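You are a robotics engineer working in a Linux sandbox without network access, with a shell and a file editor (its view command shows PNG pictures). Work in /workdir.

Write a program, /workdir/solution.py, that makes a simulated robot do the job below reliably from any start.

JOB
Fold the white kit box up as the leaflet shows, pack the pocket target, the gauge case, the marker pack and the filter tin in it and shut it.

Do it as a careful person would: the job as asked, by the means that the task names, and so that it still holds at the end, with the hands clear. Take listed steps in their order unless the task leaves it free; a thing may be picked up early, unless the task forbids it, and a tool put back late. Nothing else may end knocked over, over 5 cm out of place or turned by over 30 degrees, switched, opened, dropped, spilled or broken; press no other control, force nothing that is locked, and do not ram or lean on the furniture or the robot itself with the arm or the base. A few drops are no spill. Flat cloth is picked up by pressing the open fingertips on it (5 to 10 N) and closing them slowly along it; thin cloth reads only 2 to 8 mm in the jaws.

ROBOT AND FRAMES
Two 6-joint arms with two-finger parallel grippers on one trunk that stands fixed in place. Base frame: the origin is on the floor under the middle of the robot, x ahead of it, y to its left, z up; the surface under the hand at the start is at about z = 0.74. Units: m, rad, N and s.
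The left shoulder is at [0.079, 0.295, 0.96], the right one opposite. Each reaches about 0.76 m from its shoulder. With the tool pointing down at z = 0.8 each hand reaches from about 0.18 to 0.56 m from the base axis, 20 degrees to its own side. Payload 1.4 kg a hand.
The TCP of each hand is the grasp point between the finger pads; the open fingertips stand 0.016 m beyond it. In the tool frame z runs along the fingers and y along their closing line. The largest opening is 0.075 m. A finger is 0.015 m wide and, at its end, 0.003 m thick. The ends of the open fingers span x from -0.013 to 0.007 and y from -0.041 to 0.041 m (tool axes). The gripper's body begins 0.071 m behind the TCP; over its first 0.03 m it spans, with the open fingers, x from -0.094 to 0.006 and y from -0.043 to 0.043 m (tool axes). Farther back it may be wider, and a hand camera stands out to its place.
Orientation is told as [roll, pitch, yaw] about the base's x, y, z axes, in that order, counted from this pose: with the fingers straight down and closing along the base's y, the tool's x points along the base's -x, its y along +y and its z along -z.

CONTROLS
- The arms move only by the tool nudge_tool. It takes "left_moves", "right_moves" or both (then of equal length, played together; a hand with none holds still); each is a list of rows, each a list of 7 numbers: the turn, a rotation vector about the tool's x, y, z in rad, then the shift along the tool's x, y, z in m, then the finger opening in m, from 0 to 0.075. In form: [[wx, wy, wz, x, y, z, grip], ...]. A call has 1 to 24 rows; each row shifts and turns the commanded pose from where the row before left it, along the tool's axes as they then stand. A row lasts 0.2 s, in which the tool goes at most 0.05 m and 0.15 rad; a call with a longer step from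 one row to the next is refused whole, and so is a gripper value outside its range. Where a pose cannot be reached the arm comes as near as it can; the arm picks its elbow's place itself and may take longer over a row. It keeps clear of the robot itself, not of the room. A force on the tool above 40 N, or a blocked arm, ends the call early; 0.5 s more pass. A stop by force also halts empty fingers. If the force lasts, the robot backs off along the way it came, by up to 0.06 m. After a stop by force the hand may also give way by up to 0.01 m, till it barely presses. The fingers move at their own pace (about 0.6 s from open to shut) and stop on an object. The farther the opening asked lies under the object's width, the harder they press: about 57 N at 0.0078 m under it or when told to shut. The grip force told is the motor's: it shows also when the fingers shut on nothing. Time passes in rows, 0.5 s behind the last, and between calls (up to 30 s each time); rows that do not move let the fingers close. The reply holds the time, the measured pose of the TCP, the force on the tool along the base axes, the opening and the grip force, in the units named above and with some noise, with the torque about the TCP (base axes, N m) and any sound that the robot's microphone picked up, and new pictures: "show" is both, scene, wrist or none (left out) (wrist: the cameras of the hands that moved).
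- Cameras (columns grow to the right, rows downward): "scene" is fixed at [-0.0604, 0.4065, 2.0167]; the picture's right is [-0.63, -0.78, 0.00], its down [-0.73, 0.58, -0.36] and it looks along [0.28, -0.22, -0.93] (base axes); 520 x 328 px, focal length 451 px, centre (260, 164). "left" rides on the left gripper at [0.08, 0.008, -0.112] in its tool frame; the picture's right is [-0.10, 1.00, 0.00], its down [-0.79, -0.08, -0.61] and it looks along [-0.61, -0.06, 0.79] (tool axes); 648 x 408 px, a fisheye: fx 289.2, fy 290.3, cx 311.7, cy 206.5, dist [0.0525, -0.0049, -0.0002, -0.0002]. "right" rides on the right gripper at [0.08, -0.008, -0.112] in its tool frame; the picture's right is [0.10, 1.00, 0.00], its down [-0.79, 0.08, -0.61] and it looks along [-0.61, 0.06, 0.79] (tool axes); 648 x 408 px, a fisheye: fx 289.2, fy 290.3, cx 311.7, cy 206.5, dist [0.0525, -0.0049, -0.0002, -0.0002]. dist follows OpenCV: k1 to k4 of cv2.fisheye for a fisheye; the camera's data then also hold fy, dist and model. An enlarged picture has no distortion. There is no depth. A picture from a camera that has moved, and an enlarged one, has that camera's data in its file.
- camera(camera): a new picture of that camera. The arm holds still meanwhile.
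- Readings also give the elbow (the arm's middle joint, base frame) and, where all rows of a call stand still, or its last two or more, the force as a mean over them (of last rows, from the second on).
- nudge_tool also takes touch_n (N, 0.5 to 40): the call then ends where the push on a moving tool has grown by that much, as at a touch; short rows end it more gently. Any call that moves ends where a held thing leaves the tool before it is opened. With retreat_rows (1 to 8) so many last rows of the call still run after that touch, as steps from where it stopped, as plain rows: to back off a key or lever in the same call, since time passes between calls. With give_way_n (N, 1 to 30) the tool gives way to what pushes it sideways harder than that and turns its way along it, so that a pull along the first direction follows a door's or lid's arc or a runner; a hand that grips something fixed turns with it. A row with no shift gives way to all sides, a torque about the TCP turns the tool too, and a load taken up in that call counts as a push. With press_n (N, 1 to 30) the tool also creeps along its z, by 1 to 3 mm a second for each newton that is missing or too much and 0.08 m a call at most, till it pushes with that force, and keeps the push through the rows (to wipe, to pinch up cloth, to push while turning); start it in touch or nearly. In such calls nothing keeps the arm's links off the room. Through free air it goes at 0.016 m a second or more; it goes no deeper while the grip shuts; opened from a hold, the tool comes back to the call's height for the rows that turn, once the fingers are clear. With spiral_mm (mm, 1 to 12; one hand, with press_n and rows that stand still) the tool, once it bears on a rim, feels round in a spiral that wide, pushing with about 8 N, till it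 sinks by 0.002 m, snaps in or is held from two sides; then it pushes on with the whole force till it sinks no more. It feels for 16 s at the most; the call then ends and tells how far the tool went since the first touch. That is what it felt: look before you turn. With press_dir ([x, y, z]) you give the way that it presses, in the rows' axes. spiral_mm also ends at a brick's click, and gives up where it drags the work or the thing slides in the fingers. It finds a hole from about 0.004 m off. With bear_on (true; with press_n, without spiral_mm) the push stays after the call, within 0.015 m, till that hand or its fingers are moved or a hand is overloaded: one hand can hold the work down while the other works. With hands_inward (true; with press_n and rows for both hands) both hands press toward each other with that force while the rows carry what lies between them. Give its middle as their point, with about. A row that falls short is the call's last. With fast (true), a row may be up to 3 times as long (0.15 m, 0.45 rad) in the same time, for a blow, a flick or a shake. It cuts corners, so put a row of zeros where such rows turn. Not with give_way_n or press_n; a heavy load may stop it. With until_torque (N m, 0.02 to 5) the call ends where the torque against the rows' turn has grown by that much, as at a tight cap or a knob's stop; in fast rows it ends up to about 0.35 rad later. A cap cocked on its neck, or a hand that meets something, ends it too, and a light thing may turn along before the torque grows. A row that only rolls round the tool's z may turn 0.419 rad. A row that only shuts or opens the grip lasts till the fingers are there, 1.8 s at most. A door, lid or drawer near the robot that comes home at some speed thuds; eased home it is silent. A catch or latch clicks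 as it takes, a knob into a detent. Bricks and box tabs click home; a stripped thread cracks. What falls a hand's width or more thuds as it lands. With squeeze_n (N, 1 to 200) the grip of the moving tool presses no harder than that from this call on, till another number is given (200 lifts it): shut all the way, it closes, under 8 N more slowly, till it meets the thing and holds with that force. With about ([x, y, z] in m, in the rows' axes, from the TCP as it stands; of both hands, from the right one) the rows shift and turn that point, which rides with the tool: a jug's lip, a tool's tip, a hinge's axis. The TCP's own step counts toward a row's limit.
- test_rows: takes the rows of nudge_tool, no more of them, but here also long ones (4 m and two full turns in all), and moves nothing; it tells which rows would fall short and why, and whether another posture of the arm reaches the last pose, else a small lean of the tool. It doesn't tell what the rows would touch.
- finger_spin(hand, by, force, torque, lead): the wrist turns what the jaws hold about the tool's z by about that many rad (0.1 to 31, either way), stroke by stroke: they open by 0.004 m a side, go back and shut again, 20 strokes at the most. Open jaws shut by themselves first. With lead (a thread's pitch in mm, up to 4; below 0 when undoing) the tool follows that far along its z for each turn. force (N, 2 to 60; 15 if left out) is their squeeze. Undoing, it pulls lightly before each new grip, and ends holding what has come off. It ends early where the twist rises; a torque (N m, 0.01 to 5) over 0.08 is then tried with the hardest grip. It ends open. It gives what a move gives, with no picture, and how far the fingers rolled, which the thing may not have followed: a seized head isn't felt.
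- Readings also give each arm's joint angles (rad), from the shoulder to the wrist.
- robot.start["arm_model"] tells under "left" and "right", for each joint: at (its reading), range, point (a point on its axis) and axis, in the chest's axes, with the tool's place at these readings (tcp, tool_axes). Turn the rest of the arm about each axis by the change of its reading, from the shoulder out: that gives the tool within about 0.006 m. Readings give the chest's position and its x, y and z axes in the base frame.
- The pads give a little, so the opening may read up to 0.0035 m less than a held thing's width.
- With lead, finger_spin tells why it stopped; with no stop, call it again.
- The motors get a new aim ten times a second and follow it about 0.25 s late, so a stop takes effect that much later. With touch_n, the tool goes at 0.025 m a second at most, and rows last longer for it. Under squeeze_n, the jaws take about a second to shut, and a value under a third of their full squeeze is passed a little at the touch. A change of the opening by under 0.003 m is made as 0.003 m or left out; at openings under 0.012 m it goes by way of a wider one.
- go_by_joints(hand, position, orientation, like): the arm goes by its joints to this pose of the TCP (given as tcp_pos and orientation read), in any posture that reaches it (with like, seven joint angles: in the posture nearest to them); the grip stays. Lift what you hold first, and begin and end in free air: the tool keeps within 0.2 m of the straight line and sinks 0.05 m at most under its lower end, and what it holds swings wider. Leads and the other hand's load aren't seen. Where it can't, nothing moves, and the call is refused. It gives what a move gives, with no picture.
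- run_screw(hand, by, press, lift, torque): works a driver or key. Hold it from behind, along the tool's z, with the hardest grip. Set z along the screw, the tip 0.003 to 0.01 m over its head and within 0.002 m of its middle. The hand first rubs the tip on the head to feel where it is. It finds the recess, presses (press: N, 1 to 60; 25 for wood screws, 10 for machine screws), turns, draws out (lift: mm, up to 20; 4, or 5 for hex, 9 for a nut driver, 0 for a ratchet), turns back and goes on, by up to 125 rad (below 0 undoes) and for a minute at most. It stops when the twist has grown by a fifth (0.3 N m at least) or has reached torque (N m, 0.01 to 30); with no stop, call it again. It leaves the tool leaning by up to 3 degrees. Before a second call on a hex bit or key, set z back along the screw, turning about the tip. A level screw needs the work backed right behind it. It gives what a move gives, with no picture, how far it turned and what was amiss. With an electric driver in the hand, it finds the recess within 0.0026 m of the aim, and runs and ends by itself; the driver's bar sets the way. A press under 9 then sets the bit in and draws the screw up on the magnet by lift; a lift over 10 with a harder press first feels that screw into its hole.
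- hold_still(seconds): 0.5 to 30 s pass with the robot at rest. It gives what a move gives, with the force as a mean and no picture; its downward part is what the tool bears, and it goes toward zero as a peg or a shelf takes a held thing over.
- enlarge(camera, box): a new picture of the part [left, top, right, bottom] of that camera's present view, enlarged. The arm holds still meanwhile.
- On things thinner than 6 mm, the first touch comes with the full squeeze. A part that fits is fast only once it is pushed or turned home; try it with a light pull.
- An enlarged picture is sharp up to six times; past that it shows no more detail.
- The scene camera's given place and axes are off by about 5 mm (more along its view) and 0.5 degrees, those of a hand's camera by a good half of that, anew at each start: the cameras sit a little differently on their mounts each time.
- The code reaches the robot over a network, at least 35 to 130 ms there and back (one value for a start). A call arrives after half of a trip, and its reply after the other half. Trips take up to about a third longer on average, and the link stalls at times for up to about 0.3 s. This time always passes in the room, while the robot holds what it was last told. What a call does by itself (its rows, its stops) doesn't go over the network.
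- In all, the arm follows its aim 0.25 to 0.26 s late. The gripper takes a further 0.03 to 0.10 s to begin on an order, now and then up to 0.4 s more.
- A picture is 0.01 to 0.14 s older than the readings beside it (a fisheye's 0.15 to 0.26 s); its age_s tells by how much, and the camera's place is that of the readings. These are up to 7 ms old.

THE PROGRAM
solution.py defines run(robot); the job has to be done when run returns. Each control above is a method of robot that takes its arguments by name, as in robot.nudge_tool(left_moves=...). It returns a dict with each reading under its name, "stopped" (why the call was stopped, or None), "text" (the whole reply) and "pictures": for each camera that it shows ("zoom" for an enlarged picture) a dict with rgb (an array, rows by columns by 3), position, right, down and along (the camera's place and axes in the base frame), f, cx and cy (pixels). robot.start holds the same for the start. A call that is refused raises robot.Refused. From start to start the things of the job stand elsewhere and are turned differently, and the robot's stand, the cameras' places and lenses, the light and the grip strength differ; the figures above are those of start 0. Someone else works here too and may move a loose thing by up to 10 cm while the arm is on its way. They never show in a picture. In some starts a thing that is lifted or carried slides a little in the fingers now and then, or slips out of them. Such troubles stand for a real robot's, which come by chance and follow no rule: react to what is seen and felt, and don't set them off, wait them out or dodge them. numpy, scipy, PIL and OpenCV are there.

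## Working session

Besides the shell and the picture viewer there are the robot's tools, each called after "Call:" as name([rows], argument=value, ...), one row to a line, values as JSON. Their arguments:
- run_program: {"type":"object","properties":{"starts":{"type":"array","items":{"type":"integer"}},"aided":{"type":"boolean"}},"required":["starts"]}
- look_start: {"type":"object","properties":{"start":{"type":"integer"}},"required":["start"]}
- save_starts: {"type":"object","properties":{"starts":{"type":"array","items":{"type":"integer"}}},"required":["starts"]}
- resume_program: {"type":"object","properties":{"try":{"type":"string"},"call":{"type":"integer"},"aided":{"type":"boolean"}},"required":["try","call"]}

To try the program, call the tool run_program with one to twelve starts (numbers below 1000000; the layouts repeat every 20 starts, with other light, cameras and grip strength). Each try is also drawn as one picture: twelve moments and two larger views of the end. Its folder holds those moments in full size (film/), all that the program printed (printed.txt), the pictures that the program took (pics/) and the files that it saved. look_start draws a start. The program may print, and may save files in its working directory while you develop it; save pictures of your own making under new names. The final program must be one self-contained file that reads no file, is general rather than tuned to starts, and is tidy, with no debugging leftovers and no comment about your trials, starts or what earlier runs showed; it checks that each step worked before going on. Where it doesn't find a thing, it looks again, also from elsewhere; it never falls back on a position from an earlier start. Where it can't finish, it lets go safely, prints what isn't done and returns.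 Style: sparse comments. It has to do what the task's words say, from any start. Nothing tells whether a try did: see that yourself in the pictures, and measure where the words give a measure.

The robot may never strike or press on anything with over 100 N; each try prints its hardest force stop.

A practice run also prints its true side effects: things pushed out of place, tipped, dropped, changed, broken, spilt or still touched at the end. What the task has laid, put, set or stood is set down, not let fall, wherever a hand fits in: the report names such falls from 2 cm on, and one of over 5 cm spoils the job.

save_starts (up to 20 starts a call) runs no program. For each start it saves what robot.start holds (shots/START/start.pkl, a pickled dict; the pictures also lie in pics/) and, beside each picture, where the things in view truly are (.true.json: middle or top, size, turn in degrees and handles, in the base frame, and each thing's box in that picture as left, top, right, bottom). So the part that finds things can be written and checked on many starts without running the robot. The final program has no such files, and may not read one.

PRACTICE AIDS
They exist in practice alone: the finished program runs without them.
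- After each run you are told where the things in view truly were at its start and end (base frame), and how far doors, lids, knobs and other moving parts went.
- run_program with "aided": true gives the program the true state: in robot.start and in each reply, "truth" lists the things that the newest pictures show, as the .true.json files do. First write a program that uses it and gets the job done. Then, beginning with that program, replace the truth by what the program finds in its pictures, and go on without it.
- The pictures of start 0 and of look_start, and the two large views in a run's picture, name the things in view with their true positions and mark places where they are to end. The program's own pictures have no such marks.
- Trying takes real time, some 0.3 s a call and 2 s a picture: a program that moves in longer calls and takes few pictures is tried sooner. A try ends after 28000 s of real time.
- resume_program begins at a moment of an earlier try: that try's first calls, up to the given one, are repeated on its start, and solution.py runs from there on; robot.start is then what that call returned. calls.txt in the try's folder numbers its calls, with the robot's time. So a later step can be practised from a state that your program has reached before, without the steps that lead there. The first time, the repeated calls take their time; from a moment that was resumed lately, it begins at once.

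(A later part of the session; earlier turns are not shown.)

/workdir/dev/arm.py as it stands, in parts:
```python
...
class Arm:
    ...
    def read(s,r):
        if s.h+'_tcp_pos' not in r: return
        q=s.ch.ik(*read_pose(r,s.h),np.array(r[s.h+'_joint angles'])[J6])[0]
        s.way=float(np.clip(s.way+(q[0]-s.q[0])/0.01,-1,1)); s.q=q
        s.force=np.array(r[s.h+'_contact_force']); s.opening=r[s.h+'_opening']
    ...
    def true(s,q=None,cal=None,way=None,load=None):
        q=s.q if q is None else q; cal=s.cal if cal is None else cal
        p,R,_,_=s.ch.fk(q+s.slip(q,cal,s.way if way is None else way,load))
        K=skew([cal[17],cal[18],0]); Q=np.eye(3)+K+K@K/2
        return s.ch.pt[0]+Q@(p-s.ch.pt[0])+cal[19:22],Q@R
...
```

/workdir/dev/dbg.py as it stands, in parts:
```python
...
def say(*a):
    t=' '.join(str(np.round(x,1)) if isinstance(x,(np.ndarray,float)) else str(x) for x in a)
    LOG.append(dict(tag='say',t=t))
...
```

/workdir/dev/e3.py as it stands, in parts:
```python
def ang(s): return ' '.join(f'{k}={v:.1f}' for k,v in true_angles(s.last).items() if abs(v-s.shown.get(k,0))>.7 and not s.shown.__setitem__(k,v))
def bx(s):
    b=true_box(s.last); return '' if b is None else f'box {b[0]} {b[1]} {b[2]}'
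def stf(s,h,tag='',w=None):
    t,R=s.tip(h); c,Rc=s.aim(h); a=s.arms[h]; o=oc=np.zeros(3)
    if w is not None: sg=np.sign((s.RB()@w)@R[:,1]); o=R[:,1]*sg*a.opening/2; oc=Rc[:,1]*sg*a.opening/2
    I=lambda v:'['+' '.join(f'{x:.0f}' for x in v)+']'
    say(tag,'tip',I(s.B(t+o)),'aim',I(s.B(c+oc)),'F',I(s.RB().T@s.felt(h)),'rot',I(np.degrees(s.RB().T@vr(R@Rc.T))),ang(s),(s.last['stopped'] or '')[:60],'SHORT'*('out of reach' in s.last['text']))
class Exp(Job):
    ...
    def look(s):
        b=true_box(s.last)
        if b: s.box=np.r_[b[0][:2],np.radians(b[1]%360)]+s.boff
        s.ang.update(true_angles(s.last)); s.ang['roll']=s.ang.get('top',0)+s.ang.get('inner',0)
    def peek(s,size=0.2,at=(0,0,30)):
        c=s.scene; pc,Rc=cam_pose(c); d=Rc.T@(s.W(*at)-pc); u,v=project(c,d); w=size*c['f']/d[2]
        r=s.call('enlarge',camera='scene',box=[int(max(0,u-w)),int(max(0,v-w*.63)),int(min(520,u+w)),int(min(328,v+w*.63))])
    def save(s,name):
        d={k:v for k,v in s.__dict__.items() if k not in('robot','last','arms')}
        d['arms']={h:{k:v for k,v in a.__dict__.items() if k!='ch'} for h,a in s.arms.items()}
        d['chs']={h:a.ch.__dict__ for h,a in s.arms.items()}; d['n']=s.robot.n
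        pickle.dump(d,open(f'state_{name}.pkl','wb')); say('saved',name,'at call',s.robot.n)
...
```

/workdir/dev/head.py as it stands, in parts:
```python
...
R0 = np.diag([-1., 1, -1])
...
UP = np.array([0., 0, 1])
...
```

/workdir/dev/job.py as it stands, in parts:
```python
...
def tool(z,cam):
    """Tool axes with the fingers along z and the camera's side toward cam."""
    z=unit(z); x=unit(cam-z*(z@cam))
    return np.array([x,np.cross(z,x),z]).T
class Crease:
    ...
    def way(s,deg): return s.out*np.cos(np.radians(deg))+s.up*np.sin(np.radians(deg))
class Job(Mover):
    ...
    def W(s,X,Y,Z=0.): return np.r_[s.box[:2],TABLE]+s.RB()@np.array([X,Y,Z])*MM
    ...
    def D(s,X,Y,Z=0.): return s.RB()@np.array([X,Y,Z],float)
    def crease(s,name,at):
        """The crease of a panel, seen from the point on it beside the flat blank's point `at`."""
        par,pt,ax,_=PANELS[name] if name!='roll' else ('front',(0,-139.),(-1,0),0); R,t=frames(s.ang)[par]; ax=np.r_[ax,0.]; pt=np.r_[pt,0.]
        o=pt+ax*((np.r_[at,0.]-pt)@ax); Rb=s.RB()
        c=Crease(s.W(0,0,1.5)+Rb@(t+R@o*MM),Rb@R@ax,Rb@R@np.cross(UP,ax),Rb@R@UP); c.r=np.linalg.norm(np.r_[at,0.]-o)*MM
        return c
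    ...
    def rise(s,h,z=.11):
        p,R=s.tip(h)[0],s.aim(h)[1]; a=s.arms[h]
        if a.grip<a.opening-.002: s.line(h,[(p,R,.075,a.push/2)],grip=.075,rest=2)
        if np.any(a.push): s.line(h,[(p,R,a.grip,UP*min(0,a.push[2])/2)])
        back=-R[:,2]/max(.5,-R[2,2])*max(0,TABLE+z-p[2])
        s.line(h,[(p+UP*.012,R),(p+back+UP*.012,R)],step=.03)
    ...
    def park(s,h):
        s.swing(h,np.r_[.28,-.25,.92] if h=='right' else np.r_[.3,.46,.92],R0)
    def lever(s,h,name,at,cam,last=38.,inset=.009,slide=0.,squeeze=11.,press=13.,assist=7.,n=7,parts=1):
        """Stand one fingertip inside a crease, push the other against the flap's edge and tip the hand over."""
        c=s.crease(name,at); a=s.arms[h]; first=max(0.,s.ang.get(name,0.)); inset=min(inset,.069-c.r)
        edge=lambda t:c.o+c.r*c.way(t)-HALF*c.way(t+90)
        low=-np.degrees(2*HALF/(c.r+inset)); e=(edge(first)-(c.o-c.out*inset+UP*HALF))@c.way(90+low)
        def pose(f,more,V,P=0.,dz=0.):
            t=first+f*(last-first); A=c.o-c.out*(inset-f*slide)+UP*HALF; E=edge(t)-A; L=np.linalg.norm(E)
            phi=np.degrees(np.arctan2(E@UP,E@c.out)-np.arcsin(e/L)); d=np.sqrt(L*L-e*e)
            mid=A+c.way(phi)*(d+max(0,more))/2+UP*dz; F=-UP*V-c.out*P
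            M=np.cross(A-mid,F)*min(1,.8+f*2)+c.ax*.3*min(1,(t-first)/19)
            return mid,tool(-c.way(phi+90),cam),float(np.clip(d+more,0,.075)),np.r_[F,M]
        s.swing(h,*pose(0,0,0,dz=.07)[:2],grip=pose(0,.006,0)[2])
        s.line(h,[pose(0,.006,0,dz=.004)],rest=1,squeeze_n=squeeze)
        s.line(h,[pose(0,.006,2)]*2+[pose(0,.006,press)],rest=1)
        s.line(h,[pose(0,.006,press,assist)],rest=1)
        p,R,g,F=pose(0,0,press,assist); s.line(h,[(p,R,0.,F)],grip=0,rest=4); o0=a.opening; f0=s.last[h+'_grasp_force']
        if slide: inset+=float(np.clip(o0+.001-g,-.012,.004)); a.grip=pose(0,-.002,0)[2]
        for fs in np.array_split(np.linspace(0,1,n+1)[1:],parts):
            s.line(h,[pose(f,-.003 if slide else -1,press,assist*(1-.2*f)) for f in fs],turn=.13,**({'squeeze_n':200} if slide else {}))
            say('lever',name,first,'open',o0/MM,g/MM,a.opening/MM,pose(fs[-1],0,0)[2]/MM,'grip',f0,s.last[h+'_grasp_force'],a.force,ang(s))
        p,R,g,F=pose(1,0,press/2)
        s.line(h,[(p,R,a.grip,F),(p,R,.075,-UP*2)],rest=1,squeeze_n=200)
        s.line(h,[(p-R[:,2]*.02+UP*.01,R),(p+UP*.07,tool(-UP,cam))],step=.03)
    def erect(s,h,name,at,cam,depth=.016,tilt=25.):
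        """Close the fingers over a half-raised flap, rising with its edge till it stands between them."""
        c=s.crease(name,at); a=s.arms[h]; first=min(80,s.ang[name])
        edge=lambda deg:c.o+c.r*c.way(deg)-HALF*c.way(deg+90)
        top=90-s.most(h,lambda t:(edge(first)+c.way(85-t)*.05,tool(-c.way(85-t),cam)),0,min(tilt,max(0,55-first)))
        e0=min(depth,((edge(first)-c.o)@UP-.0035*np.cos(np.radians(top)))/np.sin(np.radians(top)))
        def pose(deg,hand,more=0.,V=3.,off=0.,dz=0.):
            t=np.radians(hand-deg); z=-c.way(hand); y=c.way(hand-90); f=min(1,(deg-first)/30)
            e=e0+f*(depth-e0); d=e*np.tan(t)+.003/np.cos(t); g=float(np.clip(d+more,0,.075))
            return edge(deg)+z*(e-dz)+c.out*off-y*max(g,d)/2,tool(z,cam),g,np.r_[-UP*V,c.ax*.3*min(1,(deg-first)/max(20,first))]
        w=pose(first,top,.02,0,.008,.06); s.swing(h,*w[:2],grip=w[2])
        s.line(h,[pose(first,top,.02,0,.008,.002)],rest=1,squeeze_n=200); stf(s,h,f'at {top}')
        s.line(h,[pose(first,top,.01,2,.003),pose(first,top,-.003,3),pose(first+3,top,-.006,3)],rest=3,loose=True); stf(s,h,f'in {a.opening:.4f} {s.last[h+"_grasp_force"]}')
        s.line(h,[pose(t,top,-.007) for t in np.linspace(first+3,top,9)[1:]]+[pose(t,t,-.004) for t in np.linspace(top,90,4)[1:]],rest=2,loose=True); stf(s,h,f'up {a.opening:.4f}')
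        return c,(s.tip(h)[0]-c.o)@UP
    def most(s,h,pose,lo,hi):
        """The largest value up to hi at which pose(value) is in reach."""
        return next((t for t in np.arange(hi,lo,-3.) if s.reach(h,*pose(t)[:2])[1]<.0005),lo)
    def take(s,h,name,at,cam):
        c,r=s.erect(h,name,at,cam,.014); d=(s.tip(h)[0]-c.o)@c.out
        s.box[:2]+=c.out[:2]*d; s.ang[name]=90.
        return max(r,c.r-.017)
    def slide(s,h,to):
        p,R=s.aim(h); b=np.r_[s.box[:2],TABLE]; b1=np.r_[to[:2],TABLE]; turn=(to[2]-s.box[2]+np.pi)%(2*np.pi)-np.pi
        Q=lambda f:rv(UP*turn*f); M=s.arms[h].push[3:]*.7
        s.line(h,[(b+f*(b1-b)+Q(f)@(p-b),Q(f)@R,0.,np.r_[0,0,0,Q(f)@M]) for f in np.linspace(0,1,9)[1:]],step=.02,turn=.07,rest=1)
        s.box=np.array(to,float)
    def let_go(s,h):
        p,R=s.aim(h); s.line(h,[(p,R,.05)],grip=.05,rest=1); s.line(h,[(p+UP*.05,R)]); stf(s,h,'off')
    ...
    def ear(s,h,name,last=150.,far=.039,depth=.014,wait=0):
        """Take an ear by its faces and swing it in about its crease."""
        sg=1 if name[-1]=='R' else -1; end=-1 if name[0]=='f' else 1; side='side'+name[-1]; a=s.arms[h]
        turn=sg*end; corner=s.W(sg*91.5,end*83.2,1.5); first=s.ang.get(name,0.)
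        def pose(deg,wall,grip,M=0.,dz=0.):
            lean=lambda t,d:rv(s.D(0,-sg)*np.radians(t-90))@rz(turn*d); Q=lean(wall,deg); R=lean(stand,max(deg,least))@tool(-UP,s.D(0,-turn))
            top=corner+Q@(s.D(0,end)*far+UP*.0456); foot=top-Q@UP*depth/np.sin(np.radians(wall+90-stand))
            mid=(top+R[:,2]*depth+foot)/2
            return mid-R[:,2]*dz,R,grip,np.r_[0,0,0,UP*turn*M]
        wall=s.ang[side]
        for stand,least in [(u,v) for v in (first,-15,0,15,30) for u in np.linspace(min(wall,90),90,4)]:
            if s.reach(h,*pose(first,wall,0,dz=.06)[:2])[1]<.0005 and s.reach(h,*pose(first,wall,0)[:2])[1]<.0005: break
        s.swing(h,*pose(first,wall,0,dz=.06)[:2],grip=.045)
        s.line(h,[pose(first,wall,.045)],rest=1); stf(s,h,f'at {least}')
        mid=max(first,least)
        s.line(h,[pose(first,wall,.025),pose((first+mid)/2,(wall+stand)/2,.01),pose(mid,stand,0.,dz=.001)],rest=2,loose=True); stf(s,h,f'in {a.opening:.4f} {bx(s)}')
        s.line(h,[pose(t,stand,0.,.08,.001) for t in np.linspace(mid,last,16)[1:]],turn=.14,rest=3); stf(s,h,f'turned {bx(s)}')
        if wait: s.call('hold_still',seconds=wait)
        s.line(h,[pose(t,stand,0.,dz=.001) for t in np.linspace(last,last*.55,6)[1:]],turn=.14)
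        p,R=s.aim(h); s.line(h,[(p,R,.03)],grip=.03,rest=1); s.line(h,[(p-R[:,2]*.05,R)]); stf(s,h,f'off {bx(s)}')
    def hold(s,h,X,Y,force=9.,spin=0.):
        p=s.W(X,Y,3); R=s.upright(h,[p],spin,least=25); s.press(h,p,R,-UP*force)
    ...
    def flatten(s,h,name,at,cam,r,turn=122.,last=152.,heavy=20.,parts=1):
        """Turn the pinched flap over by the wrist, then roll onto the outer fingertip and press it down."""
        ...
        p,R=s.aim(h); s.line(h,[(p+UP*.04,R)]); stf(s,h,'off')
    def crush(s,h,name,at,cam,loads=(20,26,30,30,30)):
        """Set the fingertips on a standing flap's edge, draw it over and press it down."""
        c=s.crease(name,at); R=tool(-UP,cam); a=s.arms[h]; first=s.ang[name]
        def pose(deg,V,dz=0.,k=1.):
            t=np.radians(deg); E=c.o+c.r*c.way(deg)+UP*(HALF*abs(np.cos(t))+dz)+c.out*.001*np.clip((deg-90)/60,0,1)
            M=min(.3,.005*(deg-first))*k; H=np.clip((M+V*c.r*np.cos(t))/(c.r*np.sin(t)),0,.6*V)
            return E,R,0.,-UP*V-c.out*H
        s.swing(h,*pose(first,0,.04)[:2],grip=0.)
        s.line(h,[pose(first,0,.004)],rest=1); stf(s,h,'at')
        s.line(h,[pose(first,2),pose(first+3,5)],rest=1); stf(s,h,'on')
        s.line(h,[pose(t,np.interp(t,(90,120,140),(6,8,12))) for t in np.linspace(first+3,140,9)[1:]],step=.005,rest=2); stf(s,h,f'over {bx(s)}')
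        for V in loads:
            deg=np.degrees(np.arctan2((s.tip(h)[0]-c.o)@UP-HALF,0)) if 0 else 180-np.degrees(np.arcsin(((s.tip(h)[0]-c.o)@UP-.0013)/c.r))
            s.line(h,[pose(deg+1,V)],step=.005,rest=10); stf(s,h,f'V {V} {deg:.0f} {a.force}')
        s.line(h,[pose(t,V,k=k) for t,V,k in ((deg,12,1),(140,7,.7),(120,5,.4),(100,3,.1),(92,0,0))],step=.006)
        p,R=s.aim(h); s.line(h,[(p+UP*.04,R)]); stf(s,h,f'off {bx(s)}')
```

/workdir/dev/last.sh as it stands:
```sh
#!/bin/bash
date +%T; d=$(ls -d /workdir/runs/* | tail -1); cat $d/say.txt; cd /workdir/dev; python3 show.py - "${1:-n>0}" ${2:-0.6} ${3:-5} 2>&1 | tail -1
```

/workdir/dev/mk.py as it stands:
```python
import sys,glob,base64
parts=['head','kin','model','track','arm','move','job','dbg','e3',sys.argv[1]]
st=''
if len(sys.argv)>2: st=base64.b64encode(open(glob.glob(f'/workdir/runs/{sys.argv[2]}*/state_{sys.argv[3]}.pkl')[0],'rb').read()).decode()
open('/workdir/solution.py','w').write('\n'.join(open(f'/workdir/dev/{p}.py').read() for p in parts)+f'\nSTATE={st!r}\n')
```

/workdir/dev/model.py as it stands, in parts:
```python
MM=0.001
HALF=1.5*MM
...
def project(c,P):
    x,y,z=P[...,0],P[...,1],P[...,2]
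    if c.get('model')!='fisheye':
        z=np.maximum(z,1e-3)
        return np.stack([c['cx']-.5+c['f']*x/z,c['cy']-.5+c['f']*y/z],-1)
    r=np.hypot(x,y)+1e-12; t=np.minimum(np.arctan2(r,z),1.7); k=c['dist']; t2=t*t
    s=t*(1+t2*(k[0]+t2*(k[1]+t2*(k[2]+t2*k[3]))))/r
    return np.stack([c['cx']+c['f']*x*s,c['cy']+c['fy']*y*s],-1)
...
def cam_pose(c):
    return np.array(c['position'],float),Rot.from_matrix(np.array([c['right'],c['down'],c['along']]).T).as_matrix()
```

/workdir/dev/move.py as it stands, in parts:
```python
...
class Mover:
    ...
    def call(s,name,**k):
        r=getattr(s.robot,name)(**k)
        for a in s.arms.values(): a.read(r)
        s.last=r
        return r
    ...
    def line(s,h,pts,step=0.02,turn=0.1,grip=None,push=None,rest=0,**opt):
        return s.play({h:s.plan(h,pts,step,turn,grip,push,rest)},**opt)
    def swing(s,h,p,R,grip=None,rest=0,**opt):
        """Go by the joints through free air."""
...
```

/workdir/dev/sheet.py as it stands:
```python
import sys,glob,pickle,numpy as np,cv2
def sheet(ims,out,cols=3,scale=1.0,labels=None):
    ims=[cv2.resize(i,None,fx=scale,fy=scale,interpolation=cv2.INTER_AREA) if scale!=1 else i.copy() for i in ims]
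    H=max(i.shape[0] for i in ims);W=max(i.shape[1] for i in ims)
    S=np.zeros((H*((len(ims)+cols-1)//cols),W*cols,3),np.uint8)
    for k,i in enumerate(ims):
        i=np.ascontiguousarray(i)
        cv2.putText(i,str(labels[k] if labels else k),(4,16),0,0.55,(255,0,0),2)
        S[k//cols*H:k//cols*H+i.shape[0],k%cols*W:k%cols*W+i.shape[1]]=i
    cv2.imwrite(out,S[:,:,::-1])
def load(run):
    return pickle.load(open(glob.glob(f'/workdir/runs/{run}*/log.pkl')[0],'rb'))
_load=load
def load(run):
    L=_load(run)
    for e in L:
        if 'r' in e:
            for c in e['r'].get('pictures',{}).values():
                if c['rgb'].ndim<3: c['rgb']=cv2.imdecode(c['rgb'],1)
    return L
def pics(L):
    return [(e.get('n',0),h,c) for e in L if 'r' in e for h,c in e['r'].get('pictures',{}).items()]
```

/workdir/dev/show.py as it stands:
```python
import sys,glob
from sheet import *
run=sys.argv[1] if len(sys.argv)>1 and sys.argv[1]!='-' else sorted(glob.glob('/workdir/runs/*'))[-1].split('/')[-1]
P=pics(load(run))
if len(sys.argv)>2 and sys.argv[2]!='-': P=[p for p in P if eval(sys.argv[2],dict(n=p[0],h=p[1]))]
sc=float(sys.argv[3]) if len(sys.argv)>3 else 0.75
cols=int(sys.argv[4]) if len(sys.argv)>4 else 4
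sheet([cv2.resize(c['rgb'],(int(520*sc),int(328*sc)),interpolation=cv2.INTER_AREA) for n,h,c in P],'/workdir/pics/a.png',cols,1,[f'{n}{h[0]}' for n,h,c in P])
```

View /workdir/pics/a.png

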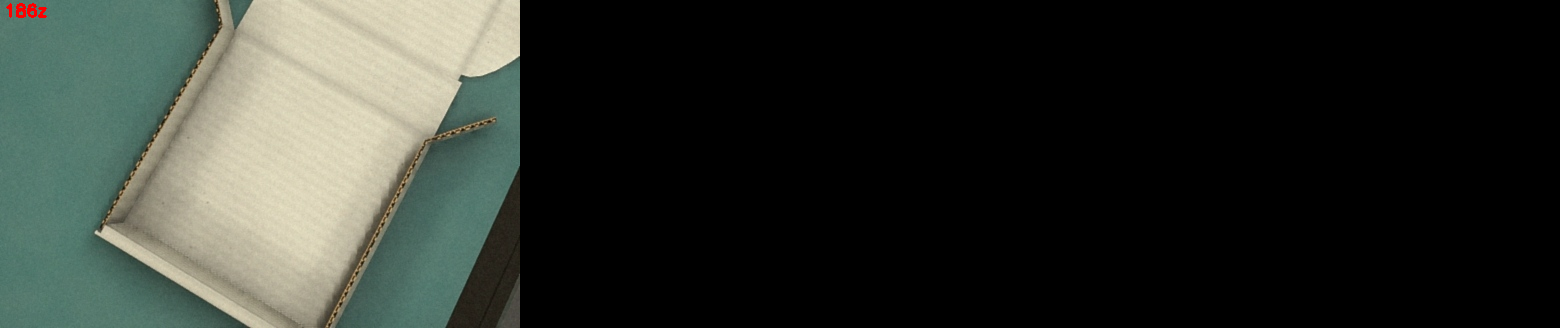

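```bash
cd /workdir/dev; python3 - <<'E'
s=open('job.py').read()
old=s[s.index("    def lever(s,h"):s.index("    def erect(s,h")]
new='''    def lever(s,h,name,at,cam,last=48.,inset=.011,squeeze=15.,press=20.,assist=4.,parts=1):
        """Stand one fingertip inside a crease, push the other against the flap's edge and tip the hand over."""
        c=s.crease(name,at); a=s.arms[h]; first=max(0.,s.ang.get(name,0.)); inset=min(inset,.069-c.r)
        edge=lambda t:c.o+c.r*c.way(t)-HALF*c.way(t+90)
        A=c.o-c.out*inset+UP*HALF; e=(edge(first)-A)@c.way(90-np.degrees(2*HALF/(c.r+inset)))
        def pose(t,more,V,P=0.,dz=0.):
            E=edge(t)-A; L=np.linalg.norm(E)
            phi=np.degrees(np.arctan2(E@UP,E@c.out)-np.arcsin(e/L)); d=np.sqrt(L*L-e*e)
            mid=A+c.way(phi)*(d+max(0,more))/2+UP*dz; F=-UP*V-c.out*P
            M=np.cross(A-mid,F)*min(1,.8+(t-first)/15)+c.ax*.3*min(1,(t-first)/19)
            return mid,tool(-c.way(phi+90),cam),float(np.clip(d+more,0,.075)),np.r_[F,M]
        last=s.most(h,lambda t:pose(t+6,0,0),30,last)
        s.swing(h,*pose(first,0,0,dz=.07)[:2],grip=pose(first,.006,0)[2])
        s.line(h,[pose(first,.006,0,dz=.004)],rest=1,squeeze_n=squeeze)
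        s.line(h,[pose(first,.006,2)]*2+[pose(first,.006,press),pose(first,.006,press,assist)],rest=1)
        p,R,g,F=pose(first,0,press,assist); s.line(h,[(p,R,0.,F)],grip=0,rest=4); o0=a.opening
        for ts in np.array_split(np.linspace(first,last,9)[1:],parts):
            s.line(h,[pose(t,-1,press,assist) for t in ts],turn=.13)
            say('lever',name,first,last,'open',o0/MM,g/MM,a.opening/MM,pose(ts[-1],0,0)[2]/MM,s.last[h+'_grasp_force'],a.force,ang(s))
        p,R,g,F=pose(last,0,press/2)
        s.line(h,[(p,R,a.grip,F),(p,R,.075,-UP*2)],rest=1,squeeze_n=200)
        s.line(h,[(p-R[:,2]*.02+UP*.01,R),(p+UP*.07,tool(-UP,cam))],step=.03)
'''
s=s.replace(old,new)
s=s.replace("s.line(h,[pose(deg+1,V)],step=.005,rest=10); stf(s,h,f'V {V} {deg:.0f} {a.force}')","""if deg>last: break
            s.line(h,[pose(deg+1,V)],step=.005,rest=10); stf(s,h,f'V {V} {deg:.0f} {a.force}')""").replace("loads=(20,26,30,30,30))","loads=(20,26,30,30,30),last=156)")
open('job.py','w').write(s)
E
cat > y9.py <<'E'
def carry(s,h,to,X,Y,cam,lift=0.):
    R=tool(-UP,cam); p=s.W(X,Y,30)
    s.swing(h,p+UP*.05,R,grip=.04); s.line(h,[(p,R)],rest=1); s.line(h,[(p,R,0.)],grip=0,rest=3)
    s.slide(h,to); s.let_go(h); s.look(); say('carried',bx(s))
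def main(s):
    h='left'; s.look(); X=58
    def pose(th,V,g,Z=17):
        t=np.radians(th); R=tool(s.D(np.sin(t),0,-np.cos(t)),s.D(1,0)); F=-UP*V
        return s.W(X,-83.2,Z),R,g,np.r_[F,np.cross(s.D(-.13,0),F)]
    s.line(h,[pose(22,0,.012),pose(10,0,.03),pose(0,0,.04),pose(0,0,.04,80)]); s.rise('right'); s.park('right')
    carry(s,h,(.39,.33,np.pi),0,-83,s.D(1,0))
    s.hold('right',0,316)
    for name in ('bearR','bearL'):
        s.ear(h,name); s.look()
    s.rise('right'); s.park('right'); s.save('ears')
    for name,at,cam in (('wingR',(126.4,205),(0,1)),('wingL',(-126.4,205),(0,1)),('flap',(0,335.8),(1,0))):
        s.call('camera',camera='scene'); s.look()
        for k in range(3):
            if s.ang.get(name,0)>16: break
            s.lever(h,name,at,s.D(*cam),parts=3); s.look(); say('  ',s.ang[name],bx(s))
    s.save('lev')
    s.swing(h,np.r_[.25,.62,.95],R0); s.peek(.3,(0,100,0))
E
python3 mk.py y9 070 press
```

```text
(no output)
```

Call:
resume_program(try="070_start13", call=183, aided=true)

```text
start 13: the program ran to its end; ended at 403 s after 15 calls; force stops 0; side effects: kit box flap is still touched; picture: runs/071_start13/film.png
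truly, at the start (base frame, m): white kit box middle [0.402, 0.173, 0.741], turned 176.0 degrees; pocket target middle [0.343, -0.234, 0.752], turned -90.0 degrees; white kit box inside top [0.402, 0.171, 0.743], turned 176.0 degrees; gauge case middle [0.343, -0.31, 0.754], turned -90.0 degrees; marker pack middle [0.447, -0.234, 0.753], turned -90.0 degrees; filter tin middle [0.447, -0.31, 0.753], turned -90.0 degrees; kit goods tray middle [0.395, -0.272, 0.746], turned -90.0 degrees; white kit box lid flap middle [0.377, -0.144, 0.741], turned to 0.0 degrees (shut 90.0, open 0.0); white kit box right back ear middle [0.278, 0.072, 0.741], turned to 0.0 degrees (shut 90.0, open 0.0); white kit box right lid wing middle [0.28, -0.038, 0.741], turned to 0.0 degrees (shut 90.0, open 0.0); white kit box right side middle [0.287, 0.182, 0.741], turned to 0.0 degrees (shut 90.0, open 0.0); white kit box back wall middle [0.393, 0.062, 0.741], turned to -0.0 degrees (shut 90.0, open 0.0); white kit box lid middle [0.385, -0.043, 0.741], turned to 0.0 degrees (shut 90.0, open 0.0); white kit box left lid wing middle [0.49, -0.054, 0.741], turned to 0.0 degrees (shut 90.0, open 0.0); white kit box right front ear middle [0.296, 0.294, 0.741], turned to -0.0 degrees (shut 90.0, open 0.0); white kit box left back ear middle [0.509, 0.054, 0.741], turned to 0.0 degrees (shut 90.0, open 0.0)
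truly, at the end (base frame, m): white kit box middle [0.384, 0.327, 0.742], turned 179.0 degrees; white kit box inside top [0.384, 0.325, 0.743], turned 179.0 degrees; gauge case middle [0.343, -0.31, 0.754], turned -90.0 degrees; marker pack middle [0.447, -0.234, 0.753], turned -90.0 degrees; filter tin middle [0.447, -0.31, 0.753], turned -90.0 degrees; white kit box lid flap middle [0.381, 0.01, 0.741], turned to -0.1 degrees (shut 90.0, open 0.0); white kit box right back ear middle [0.273, 0.226, 0.766], turned to -44.4 degrees (shut 90.0, open 0.0); white kit box lid middle [0.382, 0.111, 0.741], turned to 0.1 degrees (shut 90.0, open 0.0); white kit box right side middle [0.293, 0.328, 0.766], turned to 90.4 degrees (shut 90.0, open 0.0); white kit box right lid wing middle [0.276, 0.109, 0.742], turned to 0.4 degrees (shut 90.0, open 0.0); white kit box back wall middle [0.383, 0.216, 0.742], turned to -0.2 degrees (shut 90.0, open 0.0); white kit box left lid wing middle [0.488, 0.106, 0.742], turned to 0.1 degrees (shut 90.0, open 0.0); white kit box right front ear middle [0.323, 0.411, 0.765], turned to 89.6 degrees (shut 90.0, open 0.0); white kit box inner wall middle [0.385, 0.407, 0.767], turned to 100.2 degrees (shut 90.0, open 0.0); white kit box wall top middle [0.385, 0.411, 0.79], turned to 78.8 degrees (shut 90.0, open 0.0); white kit box front wall middle [0.385, 0.414, 0.766], turned to 89.5 degrees (shut 90.0, open 0.0)
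truly, parts that move: white kit box lid flap turns from 90 (shut) to 0 (open) degrees: 0 at the start, -0.1 to 0.4 on the way, -0.1 at the end; white kit box right back ear turns from 90 (shut) to 0 (open) degrees: 0 at the start, -44.4 to 0 on the way, -44.4 at the end; white kit box right lid wing turns from 90 (shut) to 0 (open) degrees: 0 at the start, 0 to 0.4 on the way, 0.4 at the end; white kit box right side turns from 90 (shut) to 0 (open) degrees: 0 at the start, 0 to 90.4 on the way, 90.4 at the end; white kit box back wall turns from 90 (shut) to 0 (open) degrees: -0 at the start, -0.2 to 0.1 on the way, -0.2 at the end; white kit box lid turns from 90 (shut) to 0 (open) degrees: 0 at the start, -0.3 to 0.1 on the way, 0.1 at the end; white kit box left lid wing turns from 90 (shut) to 0 (open) degrees: 0 at the start, 0 to 0.1 on the way, 0.1 at the end; white kit box right front ear turns from 90 (shut) to 0 (open) degrees: -0 at the start, -0 to 90 on the way, 89.6 at the end
```

```bash
cd /workdir/dev; ./last.sh "n>0" 1 3
```

```text
03:54:10
resync right [-0.1 -0.4 -0.1] [-0.2  0.1 -0.5]
off tip [2 -81 78] aim [0 -83 80] F [-0 -0 2] rot [0 -0 0] top=78.8 inner=100.2 sideL=90.4  
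carried box [0.384, 0.327, 0.742] 179.0 0
=1); stf(s,h,f'at {least}')
    ~~~~~~^^^^^^^^^^^^^^^^^^^^^^^^^^^^^^^^^^
  File "solution.py", line 354, in line
    return s.play({h:s.plan(h,pts,step,turn,grip,push,rest)},**opt)
           ~~~~~~^^^^^^^^^^^^^^^^^^^^^^^^^^^^^^^^^^^^^^^^^^^^^^^^^^
  File "solution.py", line 339, in play
    else: raise Fault(why)
          ^^^^^^^^^^^^^^^^
<run_path>.Fault: left hand out of reach, approached as far as the arm can: row 3 (row 3: the arm would meet the robot's body; short by 0.019 m and 0.0 rad)

ValueError: max() iterable argument is empty
```

```bash
cd /workdir/dev; python3 - <<'E'
s=open('job.py').read()
s=s.replace("for v in (first,-15,0,15,30) for u","for v in (0,15,30) for u")
s=s.replace("""        mid=max(first,least)
        s.line(h,[pose(first,wall,.025),pose((first+mid)/2,(wall+stand)/2,.01),pose(mid,stand,0.,dz=.001)],rest=2,loose=True)""","""        mid=max(first,least)+5
        s.line(h,[pose(first,wall,.025),pose(mid+10,wall,.02),pose(mid+3,(wall+stand)/2,.008),pose(mid,stand,0.,dz=.001)],step=.008,rest=2,loose=True)""")
open('job.py','w').write(s)
E
python3 mk.py y9 070 press
```

```text
(no output)
```

Call:
resume_program(try="070_start13", call=183, aided=true)

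```text
start 13: the program ran to its end; ended at 443 s after 33 calls; force stops 0; side effects: none; picture: runs/072_start13/film.png
truly, at the start (base frame, m): white kit box middle [0.402, 0.173, 0.741], turned 176.0 degrees; pocket target middle [0.343, -0.234, 0.752], turned -90.0 degrees; white kit box inside top [0.402, 0.171, 0.743], turned 176.0 degrees; gauge case middle [0.343, -0.31, 0.754], turned -90.0 degrees; marker pack middle [0.447, -0.234, 0.753], turned -90.0 degrees; filter tin middle [0.447, -0.31, 0.753], turned -90.0 degrees; kit goods tray middle [0.395, -0.272, 0.746], turned -90.0 degrees; white kit box lid flap middle [0.377, -0.144, 0.741], turned to 0.0 degrees (shut 90.0, open 0.0); white kit box right back ear middle [0.278, 0.072, 0.741], turned to 0.0 degrees (shut 90.0, open 0.0); white kit box right lid wing middle [0.28, -0.038, 0.741], turned to 0.0 degrees (shut 90.0, open 0.0); white kit box right side middle [0.287, 0.182, 0.741], turned to 0.0 degrees (shut 90.0, open 0.0); white kit box back wall middle [0.393, 0.062, 0.741], turned to -0.0 degrees (shut 90.0, open 0.0); white kit box lid middle [0.385, -0.043, 0.741], turned to 0.0 degrees (shut 90.0, open 0.0); white kit box left lid wing middle [0.49, -0.054, 0.741], turned to 0.0 degrees (shut 90.0, open 0.0); white kit box right front ear middle [0.296, 0.294, 0.741], turned to -0.0 degrees (shut 90.0, open 0.0); white kit box left back ear middle [0.509, 0.054, 0.741], turned to 0.0 degrees (shut 90.0, open 0.0)
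truly, at the end (base frame, m): white kit box middle [0.382, 0.326, 0.741], turned 180.0 degrees; pocket target middle [0.343, -0.234, 0.752], turned -90.0 degrees; white kit box inside top [0.382, 0.324, 0.743], turned 180.0 degrees; gauge case middle [0.343, -0.31, 0.754], turned -90.0 degrees; marker pack middle [0.447, -0.234, 0.753], turned -90.0 degrees; filter tin middle [0.447, -0.31, 0.753], turned -90.0 degrees; white kit box left back ear middle [0.446, 0.237, 0.765], turned to 78.7 degrees (shut 90.0, open 0.0); white kit box back wall middle [0.381, 0.215, 0.741], turned to 0.0 degrees (shut 90.0, open 0.0); white kit box left side middle [0.473, 0.325, 0.766], turned to 90.4 degrees (shut 90.0, open 0.0); white kit box right back ear middle [0.316, 0.238, 0.765], turned to 78.4 degrees (shut 90.0, open 0.0); white kit box lid middle [0.38, 0.11, 0.742], turned to 0.0 degrees (shut 90.0, open 0.0); white kit box left lid wing middle [0.486, 0.106, 0.742], turned to 0.1 degrees (shut 90.0, open 0.0); white kit box right side middle [0.29, 0.326, 0.766], turned to 90.0 degrees (shut 90.0, open 0.0); white kit box wall top middle [0.383, 0.409, 0.79], turned to 79.0 degrees (shut 90.0, open 0.0); white kit box inner wall middle [0.383, 0.405, 0.767], turned to 100.0 degrees (shut 90.0, open 0.0); white kit box front wall middle [0.383, 0.413, 0.766], turned to 89.5 degrees (shut 90.0, open 0.0)
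truly, parts that move: white kit box lid flap turns from 90 (shut) to 0 (open) degrees: 0 at the start, -0.1 to 0.4 on the way, -0 at the end; white kit box right back ear turns from 90 (shut) to 0 (open) degrees: 0 at the start, -44.4 to 149.6 on the way, 78.4 at the end; white kit box right lid wing turns from 90 (shut) to 0 (open) degrees: 0 at the start, 0 to 0.4 on the way, 0.3 at the end; white kit box right side turns from 90 (shut) to 0 (open) degrees: 0 at the start, 0 to 90.4 on the way, 90 at the end; white kit box back wall turns from 90 (shut) to 0 (open) degrees: -0 at the start, -0.8 to 0.1 on the way, 0 at the end; white kit box lid turns from 90 (shut) to 0 (open) degrees: 0 at the start, -0.3 to 0.3 on the way, 0 at the end; white kit box left lid wing turns from 90 (shut) to 0 (open) degrees: 0 at the start, 0 to 0.1 on the way, 0.1 at the end; white kit box right front ear turns from 90 (shut) to 0 (open) degrees: -0 at the start, -0 to 89.6 on the way, 89.6 at the end
```

```bash
cd /workdir/dev; ./last.sh "n>0" 1 3
```

```text
03:56:58
resync right [-0.6 -1.   1. ] [-0.3 -0.2  0.2]
off tip [1 -80 78] aim [0 -83 80] F [-0 -0 1] rot [1 -0 0] top=79.2 inner=99.8 sideL=90.4  
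carried box [0.382, 0.325, 0.742] 180.0 0
at 0 tip [119 113 33] aim [119 111 33] F [-0 -1 -1] rot [0 -0 0]   
in 0.0021 box [0.381, 0.326, 0.742] 180.0 0 tip [89 123 32] aim [88 122 34] F [0 0 2] rot [0 -0 -0] bearR=4.9  
turned box [0.381, 0.326, 0.743] 180.0 0 tip [72 50 32] aim [72 49 34] F [-0 -0 1] rot [-0 -0 -0] bearR=149.6  
off box [0.381, 0.326, 0.742] 180.0 0 tip [55 89 83] aim [53 88 84] F [-0 -0 1] rot [0 -0 -0] bearR=78.5  
at 0 tip [-117 111 30] aim [-118 111 33] F [0 -0 1] rot [-0 -0 -0]   
in 0.0021 box [0.382, 0.326, 0.742] 180.0 0 tip [-90 122 33] aim [-88 122 34] F [0 -0 0] rot [-0 0 0] bearL=5.0  
turned box [0.382, 0.326, 0.742] 180.0 0 tip [-74 51 33] aim [-72 49 34] F [0 -0 1] rot [1 1 -0] bearL=150.1  
off box [0.382, 0.326, 0.742] 180.0 0 tip [-51 88 83] aim [-53 88 84] F [-0 0 0] rot [-0 -0 -0] bearL=78.7  
saved ears at call 215
~~~~~~~^^^^^^^^^^^^^^^^^^^^^^^^^^^^^
  File "solution.py", line 431, in lever
    s.swing(h,*pose(first,0,0,dz=.07)[:2],grip=pose(first,.006,0)[2])
    ~~~~~~~^^^^^^^^^^^^^^^^^^^^^^^^^^^^^^^^^^^^^^^^^^^^^^^^^^^^^^^^^^
  File "solution.py", line 360, in swing
    if e>0.002: raise Fault(f'the {h} hand cannot reach {np.round(p,3)} ({e:.3f})')
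                ^^^^^^^^^^^^^^^^^^^^^^^^^^^^^^^^^^^^^^^^^^^^^^^^^^^^^^^^^^^^^^^^^^^
<run_path>.Fault: the left hand cannot reach [0.279 0.12  0.811] (0.021)
```

```bash
cd /workdir/dev; cat > y9.py <<'E'
def main(s):
    h='left'
    G=(('wingR',(126.4,215),s.D(0,-1)),('wingL',(-126.4,215),s.D(0,-1)),('flap',(0,335.8),s.D(1,0)))
    for name,at,cam in G:
        s.call('camera',camera='scene'); s.look()
        for k in range(3):
            if s.ang.get(name,0)>16: break
            s.lever(h,name,at,cam,parts=3); s.look(); say('  ',s.ang[name],bx(s))
    s.save('lev')
    for g in G[:2]:
        s.call('camera',camera='scene'); s.look()
        r=s.take(h,*g); s.flatten(h,*g,r,heavy=10,parts=2); s.look(); say('  ',s.ang[g[0]],bx(s))
    s.save('wings')
    s.swing(h,np.r_[.25,.62,.95],R0); s.peek(.3,(0,100,0))
E
python3 mk.py y9 072 ears
```

```text
(no output)
```

Call:
resume_program(try="072_start13", call=215, aided=true)

```text
start 13: the program ran to its end; ended at 552 s after 68 calls; force stops 0; side effects: none; picture: runs/073_start13/film.png
truly, at the start (base frame, m): white kit box middle [0.402, 0.173, 0.741], turned 176.0 degrees; pocket target middle [0.343, -0.234, 0.752], turned -90.0 degrees; white kit box inside top [0.402, 0.171, 0.743], turned 176.0 degrees; gauge case middle [0.343, -0.31, 0.754], turned -90.0 degrees; marker pack middle [0.447, -0.234, 0.753], turned -90.0 degrees; filter tin middle [0.447, -0.31, 0.753], turned -90.0 degrees; kit goods tray middle [0.395, -0.272, 0.746], turned -90.0 degrees; white kit box lid flap middle [0.377, -0.144, 0.741], turned to 0.0 degrees (shut 90.0, open 0.0); white kit box right back ear middle [0.278, 0.072, 0.741], turned to 0.0 degrees (shut 90.0, open 0.0); white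 kit box right lid wing middle [0.28, -0.038, 0.741], turned to 0.0 degrees (shut 90.0, open 0.0); white kit box right side middle [0.287, 0.182, 0.741], turned to 0.0 degrees (shut 90.0, open 0.0); white kit box back wall middle [0.393, 0.062, 0.741], turned to -0.0 degrees (shut 90.0, open 0.0); white kit box lid middle [0.385, -0.043, 0.741], turned to 0.0 degrees (shut 90.0, open 0.0); white kit box left lid wing middle [0.49, -0.054, 0.741], turned to 0.0 degrees (shut 90.0, open 0.0); white kit box right front ear middle [0.296, 0.294, 0.741], turned to -0.0 degrees (shut 90.0, open 0.0); white kit box left back ear middle [0.509, 0.054, 0.741], turned to 0.0 degrees (shut 90.0, open 0.0)
truly, at the end (base frame, m): white kit box middle [0.376, 0.345, 0.741], turned 179.0 degrees; pocket target middle [0.343, -0.234, 0.752], turned -90.0 degrees; white kit box inside top [0.376, 0.343, 0.743], turned 179.0 degrees; gauge case middle [0.343, -0.31, 0.754], turned -90.0 degrees; marker pack middle [0.447, -0.234, 0.753], turned -90.0 degrees; filter tin middle [0.447, -0.31, 0.753], turned -90.0 degrees; white kit box right lid wing middle [0.267, 0.128, 0.748], turned to 20.4 degrees (shut 90.0, open 0.0); white kit box lid middle [0.371, 0.128, 0.741], turned to -0.0 degrees (shut 90.0, open 0.0); white kit box lid flap middle [0.369, 0.03, 0.751], turned to 27.7 degrees (shut 90.0, open 0.0); white kit box right back ear middle [0.309, 0.257, 0.765], turned to 77.4 degrees (shut 90.0, open 0.0); white kit box back wall middle [0.374, 0.234, 0.741], turned to 0.0 degrees (shut 90.0, open 0.0); kit goods tray middle [0.395, -0.272, 0.746], turned -90.0 degrees; white kit box left lid wing middle [0.475, 0.123, 0.749], turned to 22.8 degrees (shut 90.0, open 0.0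); white kit box right side middle [0.285, 0.347, 0.766], turned to 90.0 degrees (shut 90.0, open 0.0); white kit box left back ear middle [0.439, 0.254, 0.765], turned to 77.7 degrees (shut 90.0, open 0.0); white kit box left side middle [0.467, 0.342, 0.766], turned to 90.4 degrees (shut 90.0, open 0.0)
truly, parts that move: white kit box lid flap turns from 90 (shut) to 0 (open) degrees: 0 at the start, -0.1 to 40.7 on the way, 27.7 at the end; white kit box right back ear turns from 90 (shut) to 0 (open) degrees: 0 at the start, -44.4 to 149.6 on the way, 77.4 at the end; white kit box right lid wing turns from 90 (shut) to 0 (open) degrees: 0 at the start, 0 to 41.5 on the way, 20.4 at the end; white kit box right side turns from 90 (shut) to 0 (open) degrees: 0 at the start, 0 to 90.4 on the way, 90 at the end; white kit box back wall turns from 90 (shut) to 0 (open) degrees: -0 at the start, -0.8 to 0.1 on the way, 0 at the end; white kit box lid turns from 90 (shut) to 0 (open) degrees: 0 at the start, -0.3 to 0.3 on the way, -0 at the end; white kit box left lid wing turns from 90 (shut) to 0 (open) degrees: 0 at the start, -0.6 to 38.2 on the way, 22.8 at the end; white kit box right front ear turns from 90 (shut) to 0 (open) degrees: -0 at the start, -0 to 89.6 on the way, 89.6 at the end
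```

```bash
cd /workdir/dev; ./last.sh "n>0" 1 3
```

```text
04:00:48
lever wingR 0.3 48.0 open 48.9 50.5 48.1 49.8 9.0 [-6.3  0.5 19.9] wingR=16.9
lever wingR 0.3 48.0 open 48.9 50.5 12.5 48.3 0.1 [ 0.4 -1.2 16. ] wingR=12.3
lever wingR 0.3 48.0 open 48.9 50.5 0.0 46.9 0.0 [-3.1  1.5 16.8] 
   12.3 box [0.382, 0.326, 0.742] 180.0 0
lever wingR 12.3 48.0 open 46.0 49.4 45.0 48.5 14.1 [-6.4 -0.1 19.6] wingR=24.8
lever wingR 12.3 48.0 open 46.0 49.4 42.9 47.2 10.0 [-4.7  0.  19.5] wingR=37.1
lever wingR 12.3 48.0 open 46.0 49.4 36.1 46.1 15.6 [-6.8  1.5 20. ] wingR=41.5
   20.1 box [0.386, 0.327, 0.742] -179.0 0
lever wingL 0.3 48.0 open 34.1 50.5 15.1 49.8 0.1 [ 4.8 -1.2 15.9] wingR=20.1
lever wingL 0.3 48.0 open 34.1 50.5 0.0 48.3 9.8 [ 4.8 -1.4 11. ] 
lever wingL 0.3 48.0 open 34.1 50.5 0.0 46.9 9.5 [ 7.3 -0.8  6.8] 
   0.2 box [0.381, 0.329, 0.742] 179.0 0
lever wingL 0.2 48.0 open 49.7 50.5 48.9 49.8 14.2 [ 3.8 -0.4 18.1] wingL=18.1
lever wingL 0.2 48.0 open 49.7 50.5 27.6 48.3 0.1 [ 2.9 -1.3 13.6] wingL=12.0
lever wingL 0.2 48.0 open 49.7 50.5 8.8 46.9 0.0 [ 3.4 -3.5 10.4] 
   12.0 box [0.38, 0.329, 0.742] 178.0 0
lever wingL 12.0 48.0 open 51.5 49.5 50.4 48.6 9.1 [ 4.9 -1.  18.8] wingL=25.5
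lever wingL 12.0 48.0 open 51.5 49.5 45.2 47.3 5.1 [ 2.9 -0.6 15.8] wingL=37.6
lever wingL 12.0 48.0 open 51.5 49.5 36.4 46.2 12.5 [ 5.5 -2.4 13. ] 
   22.8 box [0.375, 0.328, 0.742] 178.0 0
lever flap 0.5 48.0 open 50.4 49.2 48.9 48.5 10.7 [ 0.1 -4.9 15.8] flap=17.9 wingL=22.8
lever flap 0.5 48.0 open 50.4 49.2 39.0 47.0 4.4 [-0.3 -5.4 15.1] flap=29.3
lever flap 0.5 48.0 open 50.4 49.2 36.4 45.6 10.8 [ 1.6 -5.2 16.7] flap=37.3
   10.3 box [0.38, 0.339, 0.741] 177.0 0
lever flap 10.3 48.0 open 50.2 48.4 49.4 47.6 9.8 [ 1.6 -5.5 16.4] flap=24.7 bearR=77.7 bearL=78.0
lever flap 10.3 48.0 open 50.2 48.4 36.9 46.2 13.1 [-0.4 -4.8 16.6] flap=34.4
lever flap 10.3 48.0 open 50.2 48.4 36.4 45.1 10.4 [-0.4 -6.2 16. ] flap=40.7
   27.7 box [0.376, 0.345, 0.741] 179.0 0
saved lev at call 281
irst,top,.02,0,.008,.06); s.swing(h,*w[:2],grip=w[2])
                                      ~~~~~~~^^^^^^^^^^^^^^^^^^^^
  File "solution.py", line 364, in swing
    s.play({h:rows+rows[-1:]*rest},**opt)
    ~~~~~~^^^^^^^^^^^^^^^^^^^^^^^^^^^^^^^
  File "solution.py", line 339, in play
    else: raise Fault(why)
          ^^^^^^^^^^^^^^^^
<run_path>.Fault: left hand out of reach, approached as far as the arm can: row 11 (row 11: the arm would meet the robot's body; short by 0.005 m and 0.052 rad)
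```

```bash
cd /workdir/dev; cat > t12.py <<'E'
import pickle,json,glob
tiles=[]
for k in range(20):
    st=pickle.load(open(f'/workdir/shots/{k}/start.pkl','rb')); c=st['pictures']['scene']; pc,Rc=cam_pose(c)
    xs=np.arange(.95,-.1,-.0035); ys=np.arange(.85,-.6,-.0035); X,Y=np.meshgrid(xs,ys,indexing='ij')
    uv=project(c,(np.stack([X,Y,X*0+.74],-1)-pc)@Rc).astype('f4')
    im=cv2.remap(c['rgb'],uv[...,0],uv[...,1],cv2.INTER_LINEAR)
    for x in (.15,.55): cv2.line(im,(0,int((.95-x)/.0035)),(500,int((.95-x)/.0035)),(255,0,0),1)
    for y in (0,.3): cv2.line(im,(int((.85-y)/.0035),0),(int((.85-y)/.0035),400),(255,0,0),1)
    cv2.putText(im,str(k),(5,20),0,.7,(255,255,0),2); tiles.append(im)
    for f in glob.glob(f'/workdir/shots/{k}/pics/*scene*.true.json'):
        for t in json.load(open(f))['things']:
            if 'leaf' in t['name']: print(k,{a:b for a,b in t.items() if a not in('name','box')})
cv2.imwrite('/workdir/pics/a.png',np.vstack([np.hstack(tiles[i:i+4]) for i in range(0,20,4)])[...,::-1])
E
./py t12.py
```

```text
Traceback (most recent call last):
  File "/workdir/dev/t12.py", line 4, in <module>
    st=pickle.load(open(f'/workdir/shots/{k}/start.pkl','rb')); c=st['pictures']['scene']; pc,Rc=cam_pose(c)
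                                                                                                 ^^^^^^^^
NameError: name 'cam_pose' is not defined
```

View /workdir/pics/a.png

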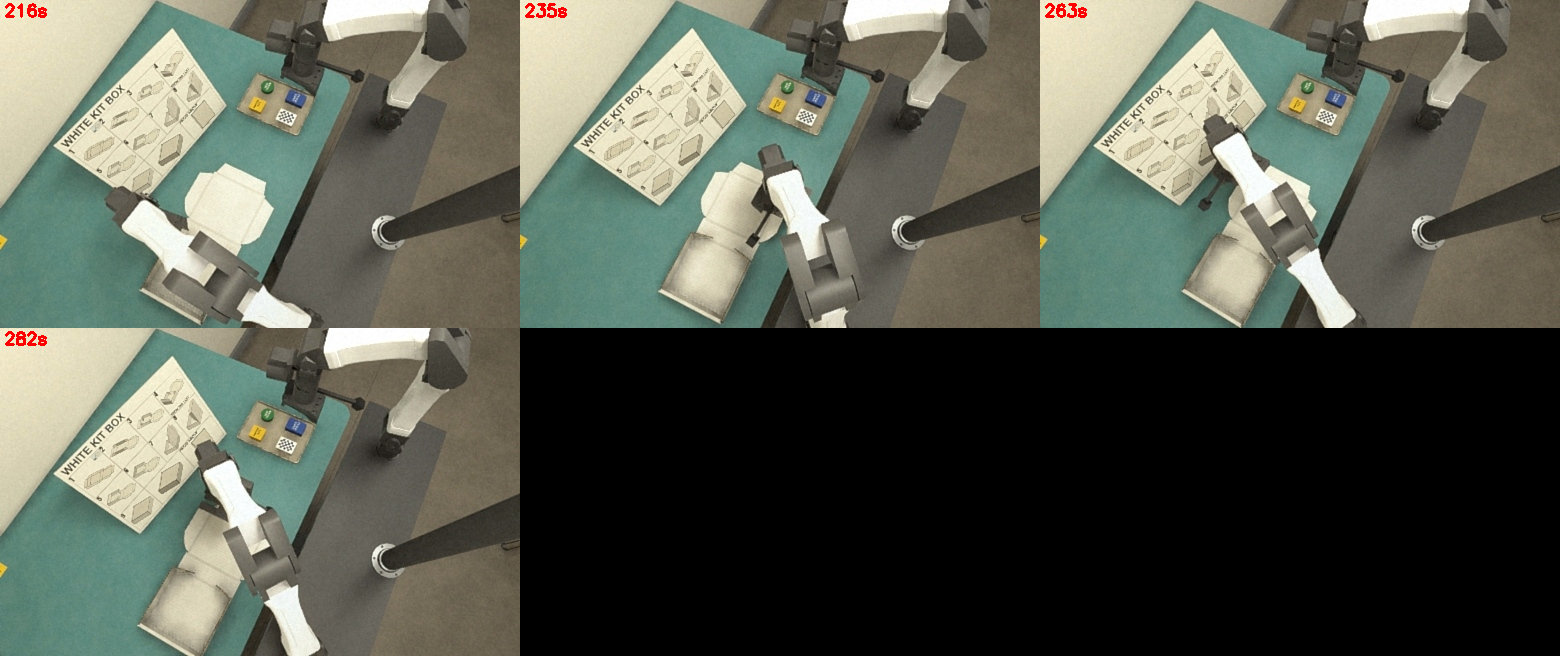

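```bash
cd /workdir/dev; cat py lib.py; sed -i '1i from lib import *' t12.py; ./py t12.py
```

```text
#!/bin/bash
cd /workdir/dev; PYTHONPATH=/workdir/dev:$PYTHONPATH exec python3 "$@"
from sheet import *
for f in ('head','kin','model','track','arm'): exec(open(f'/workdir/dev/{f}.py').read())
np.set_printoptions(suppress=True,linewidth=200,precision=2)
```

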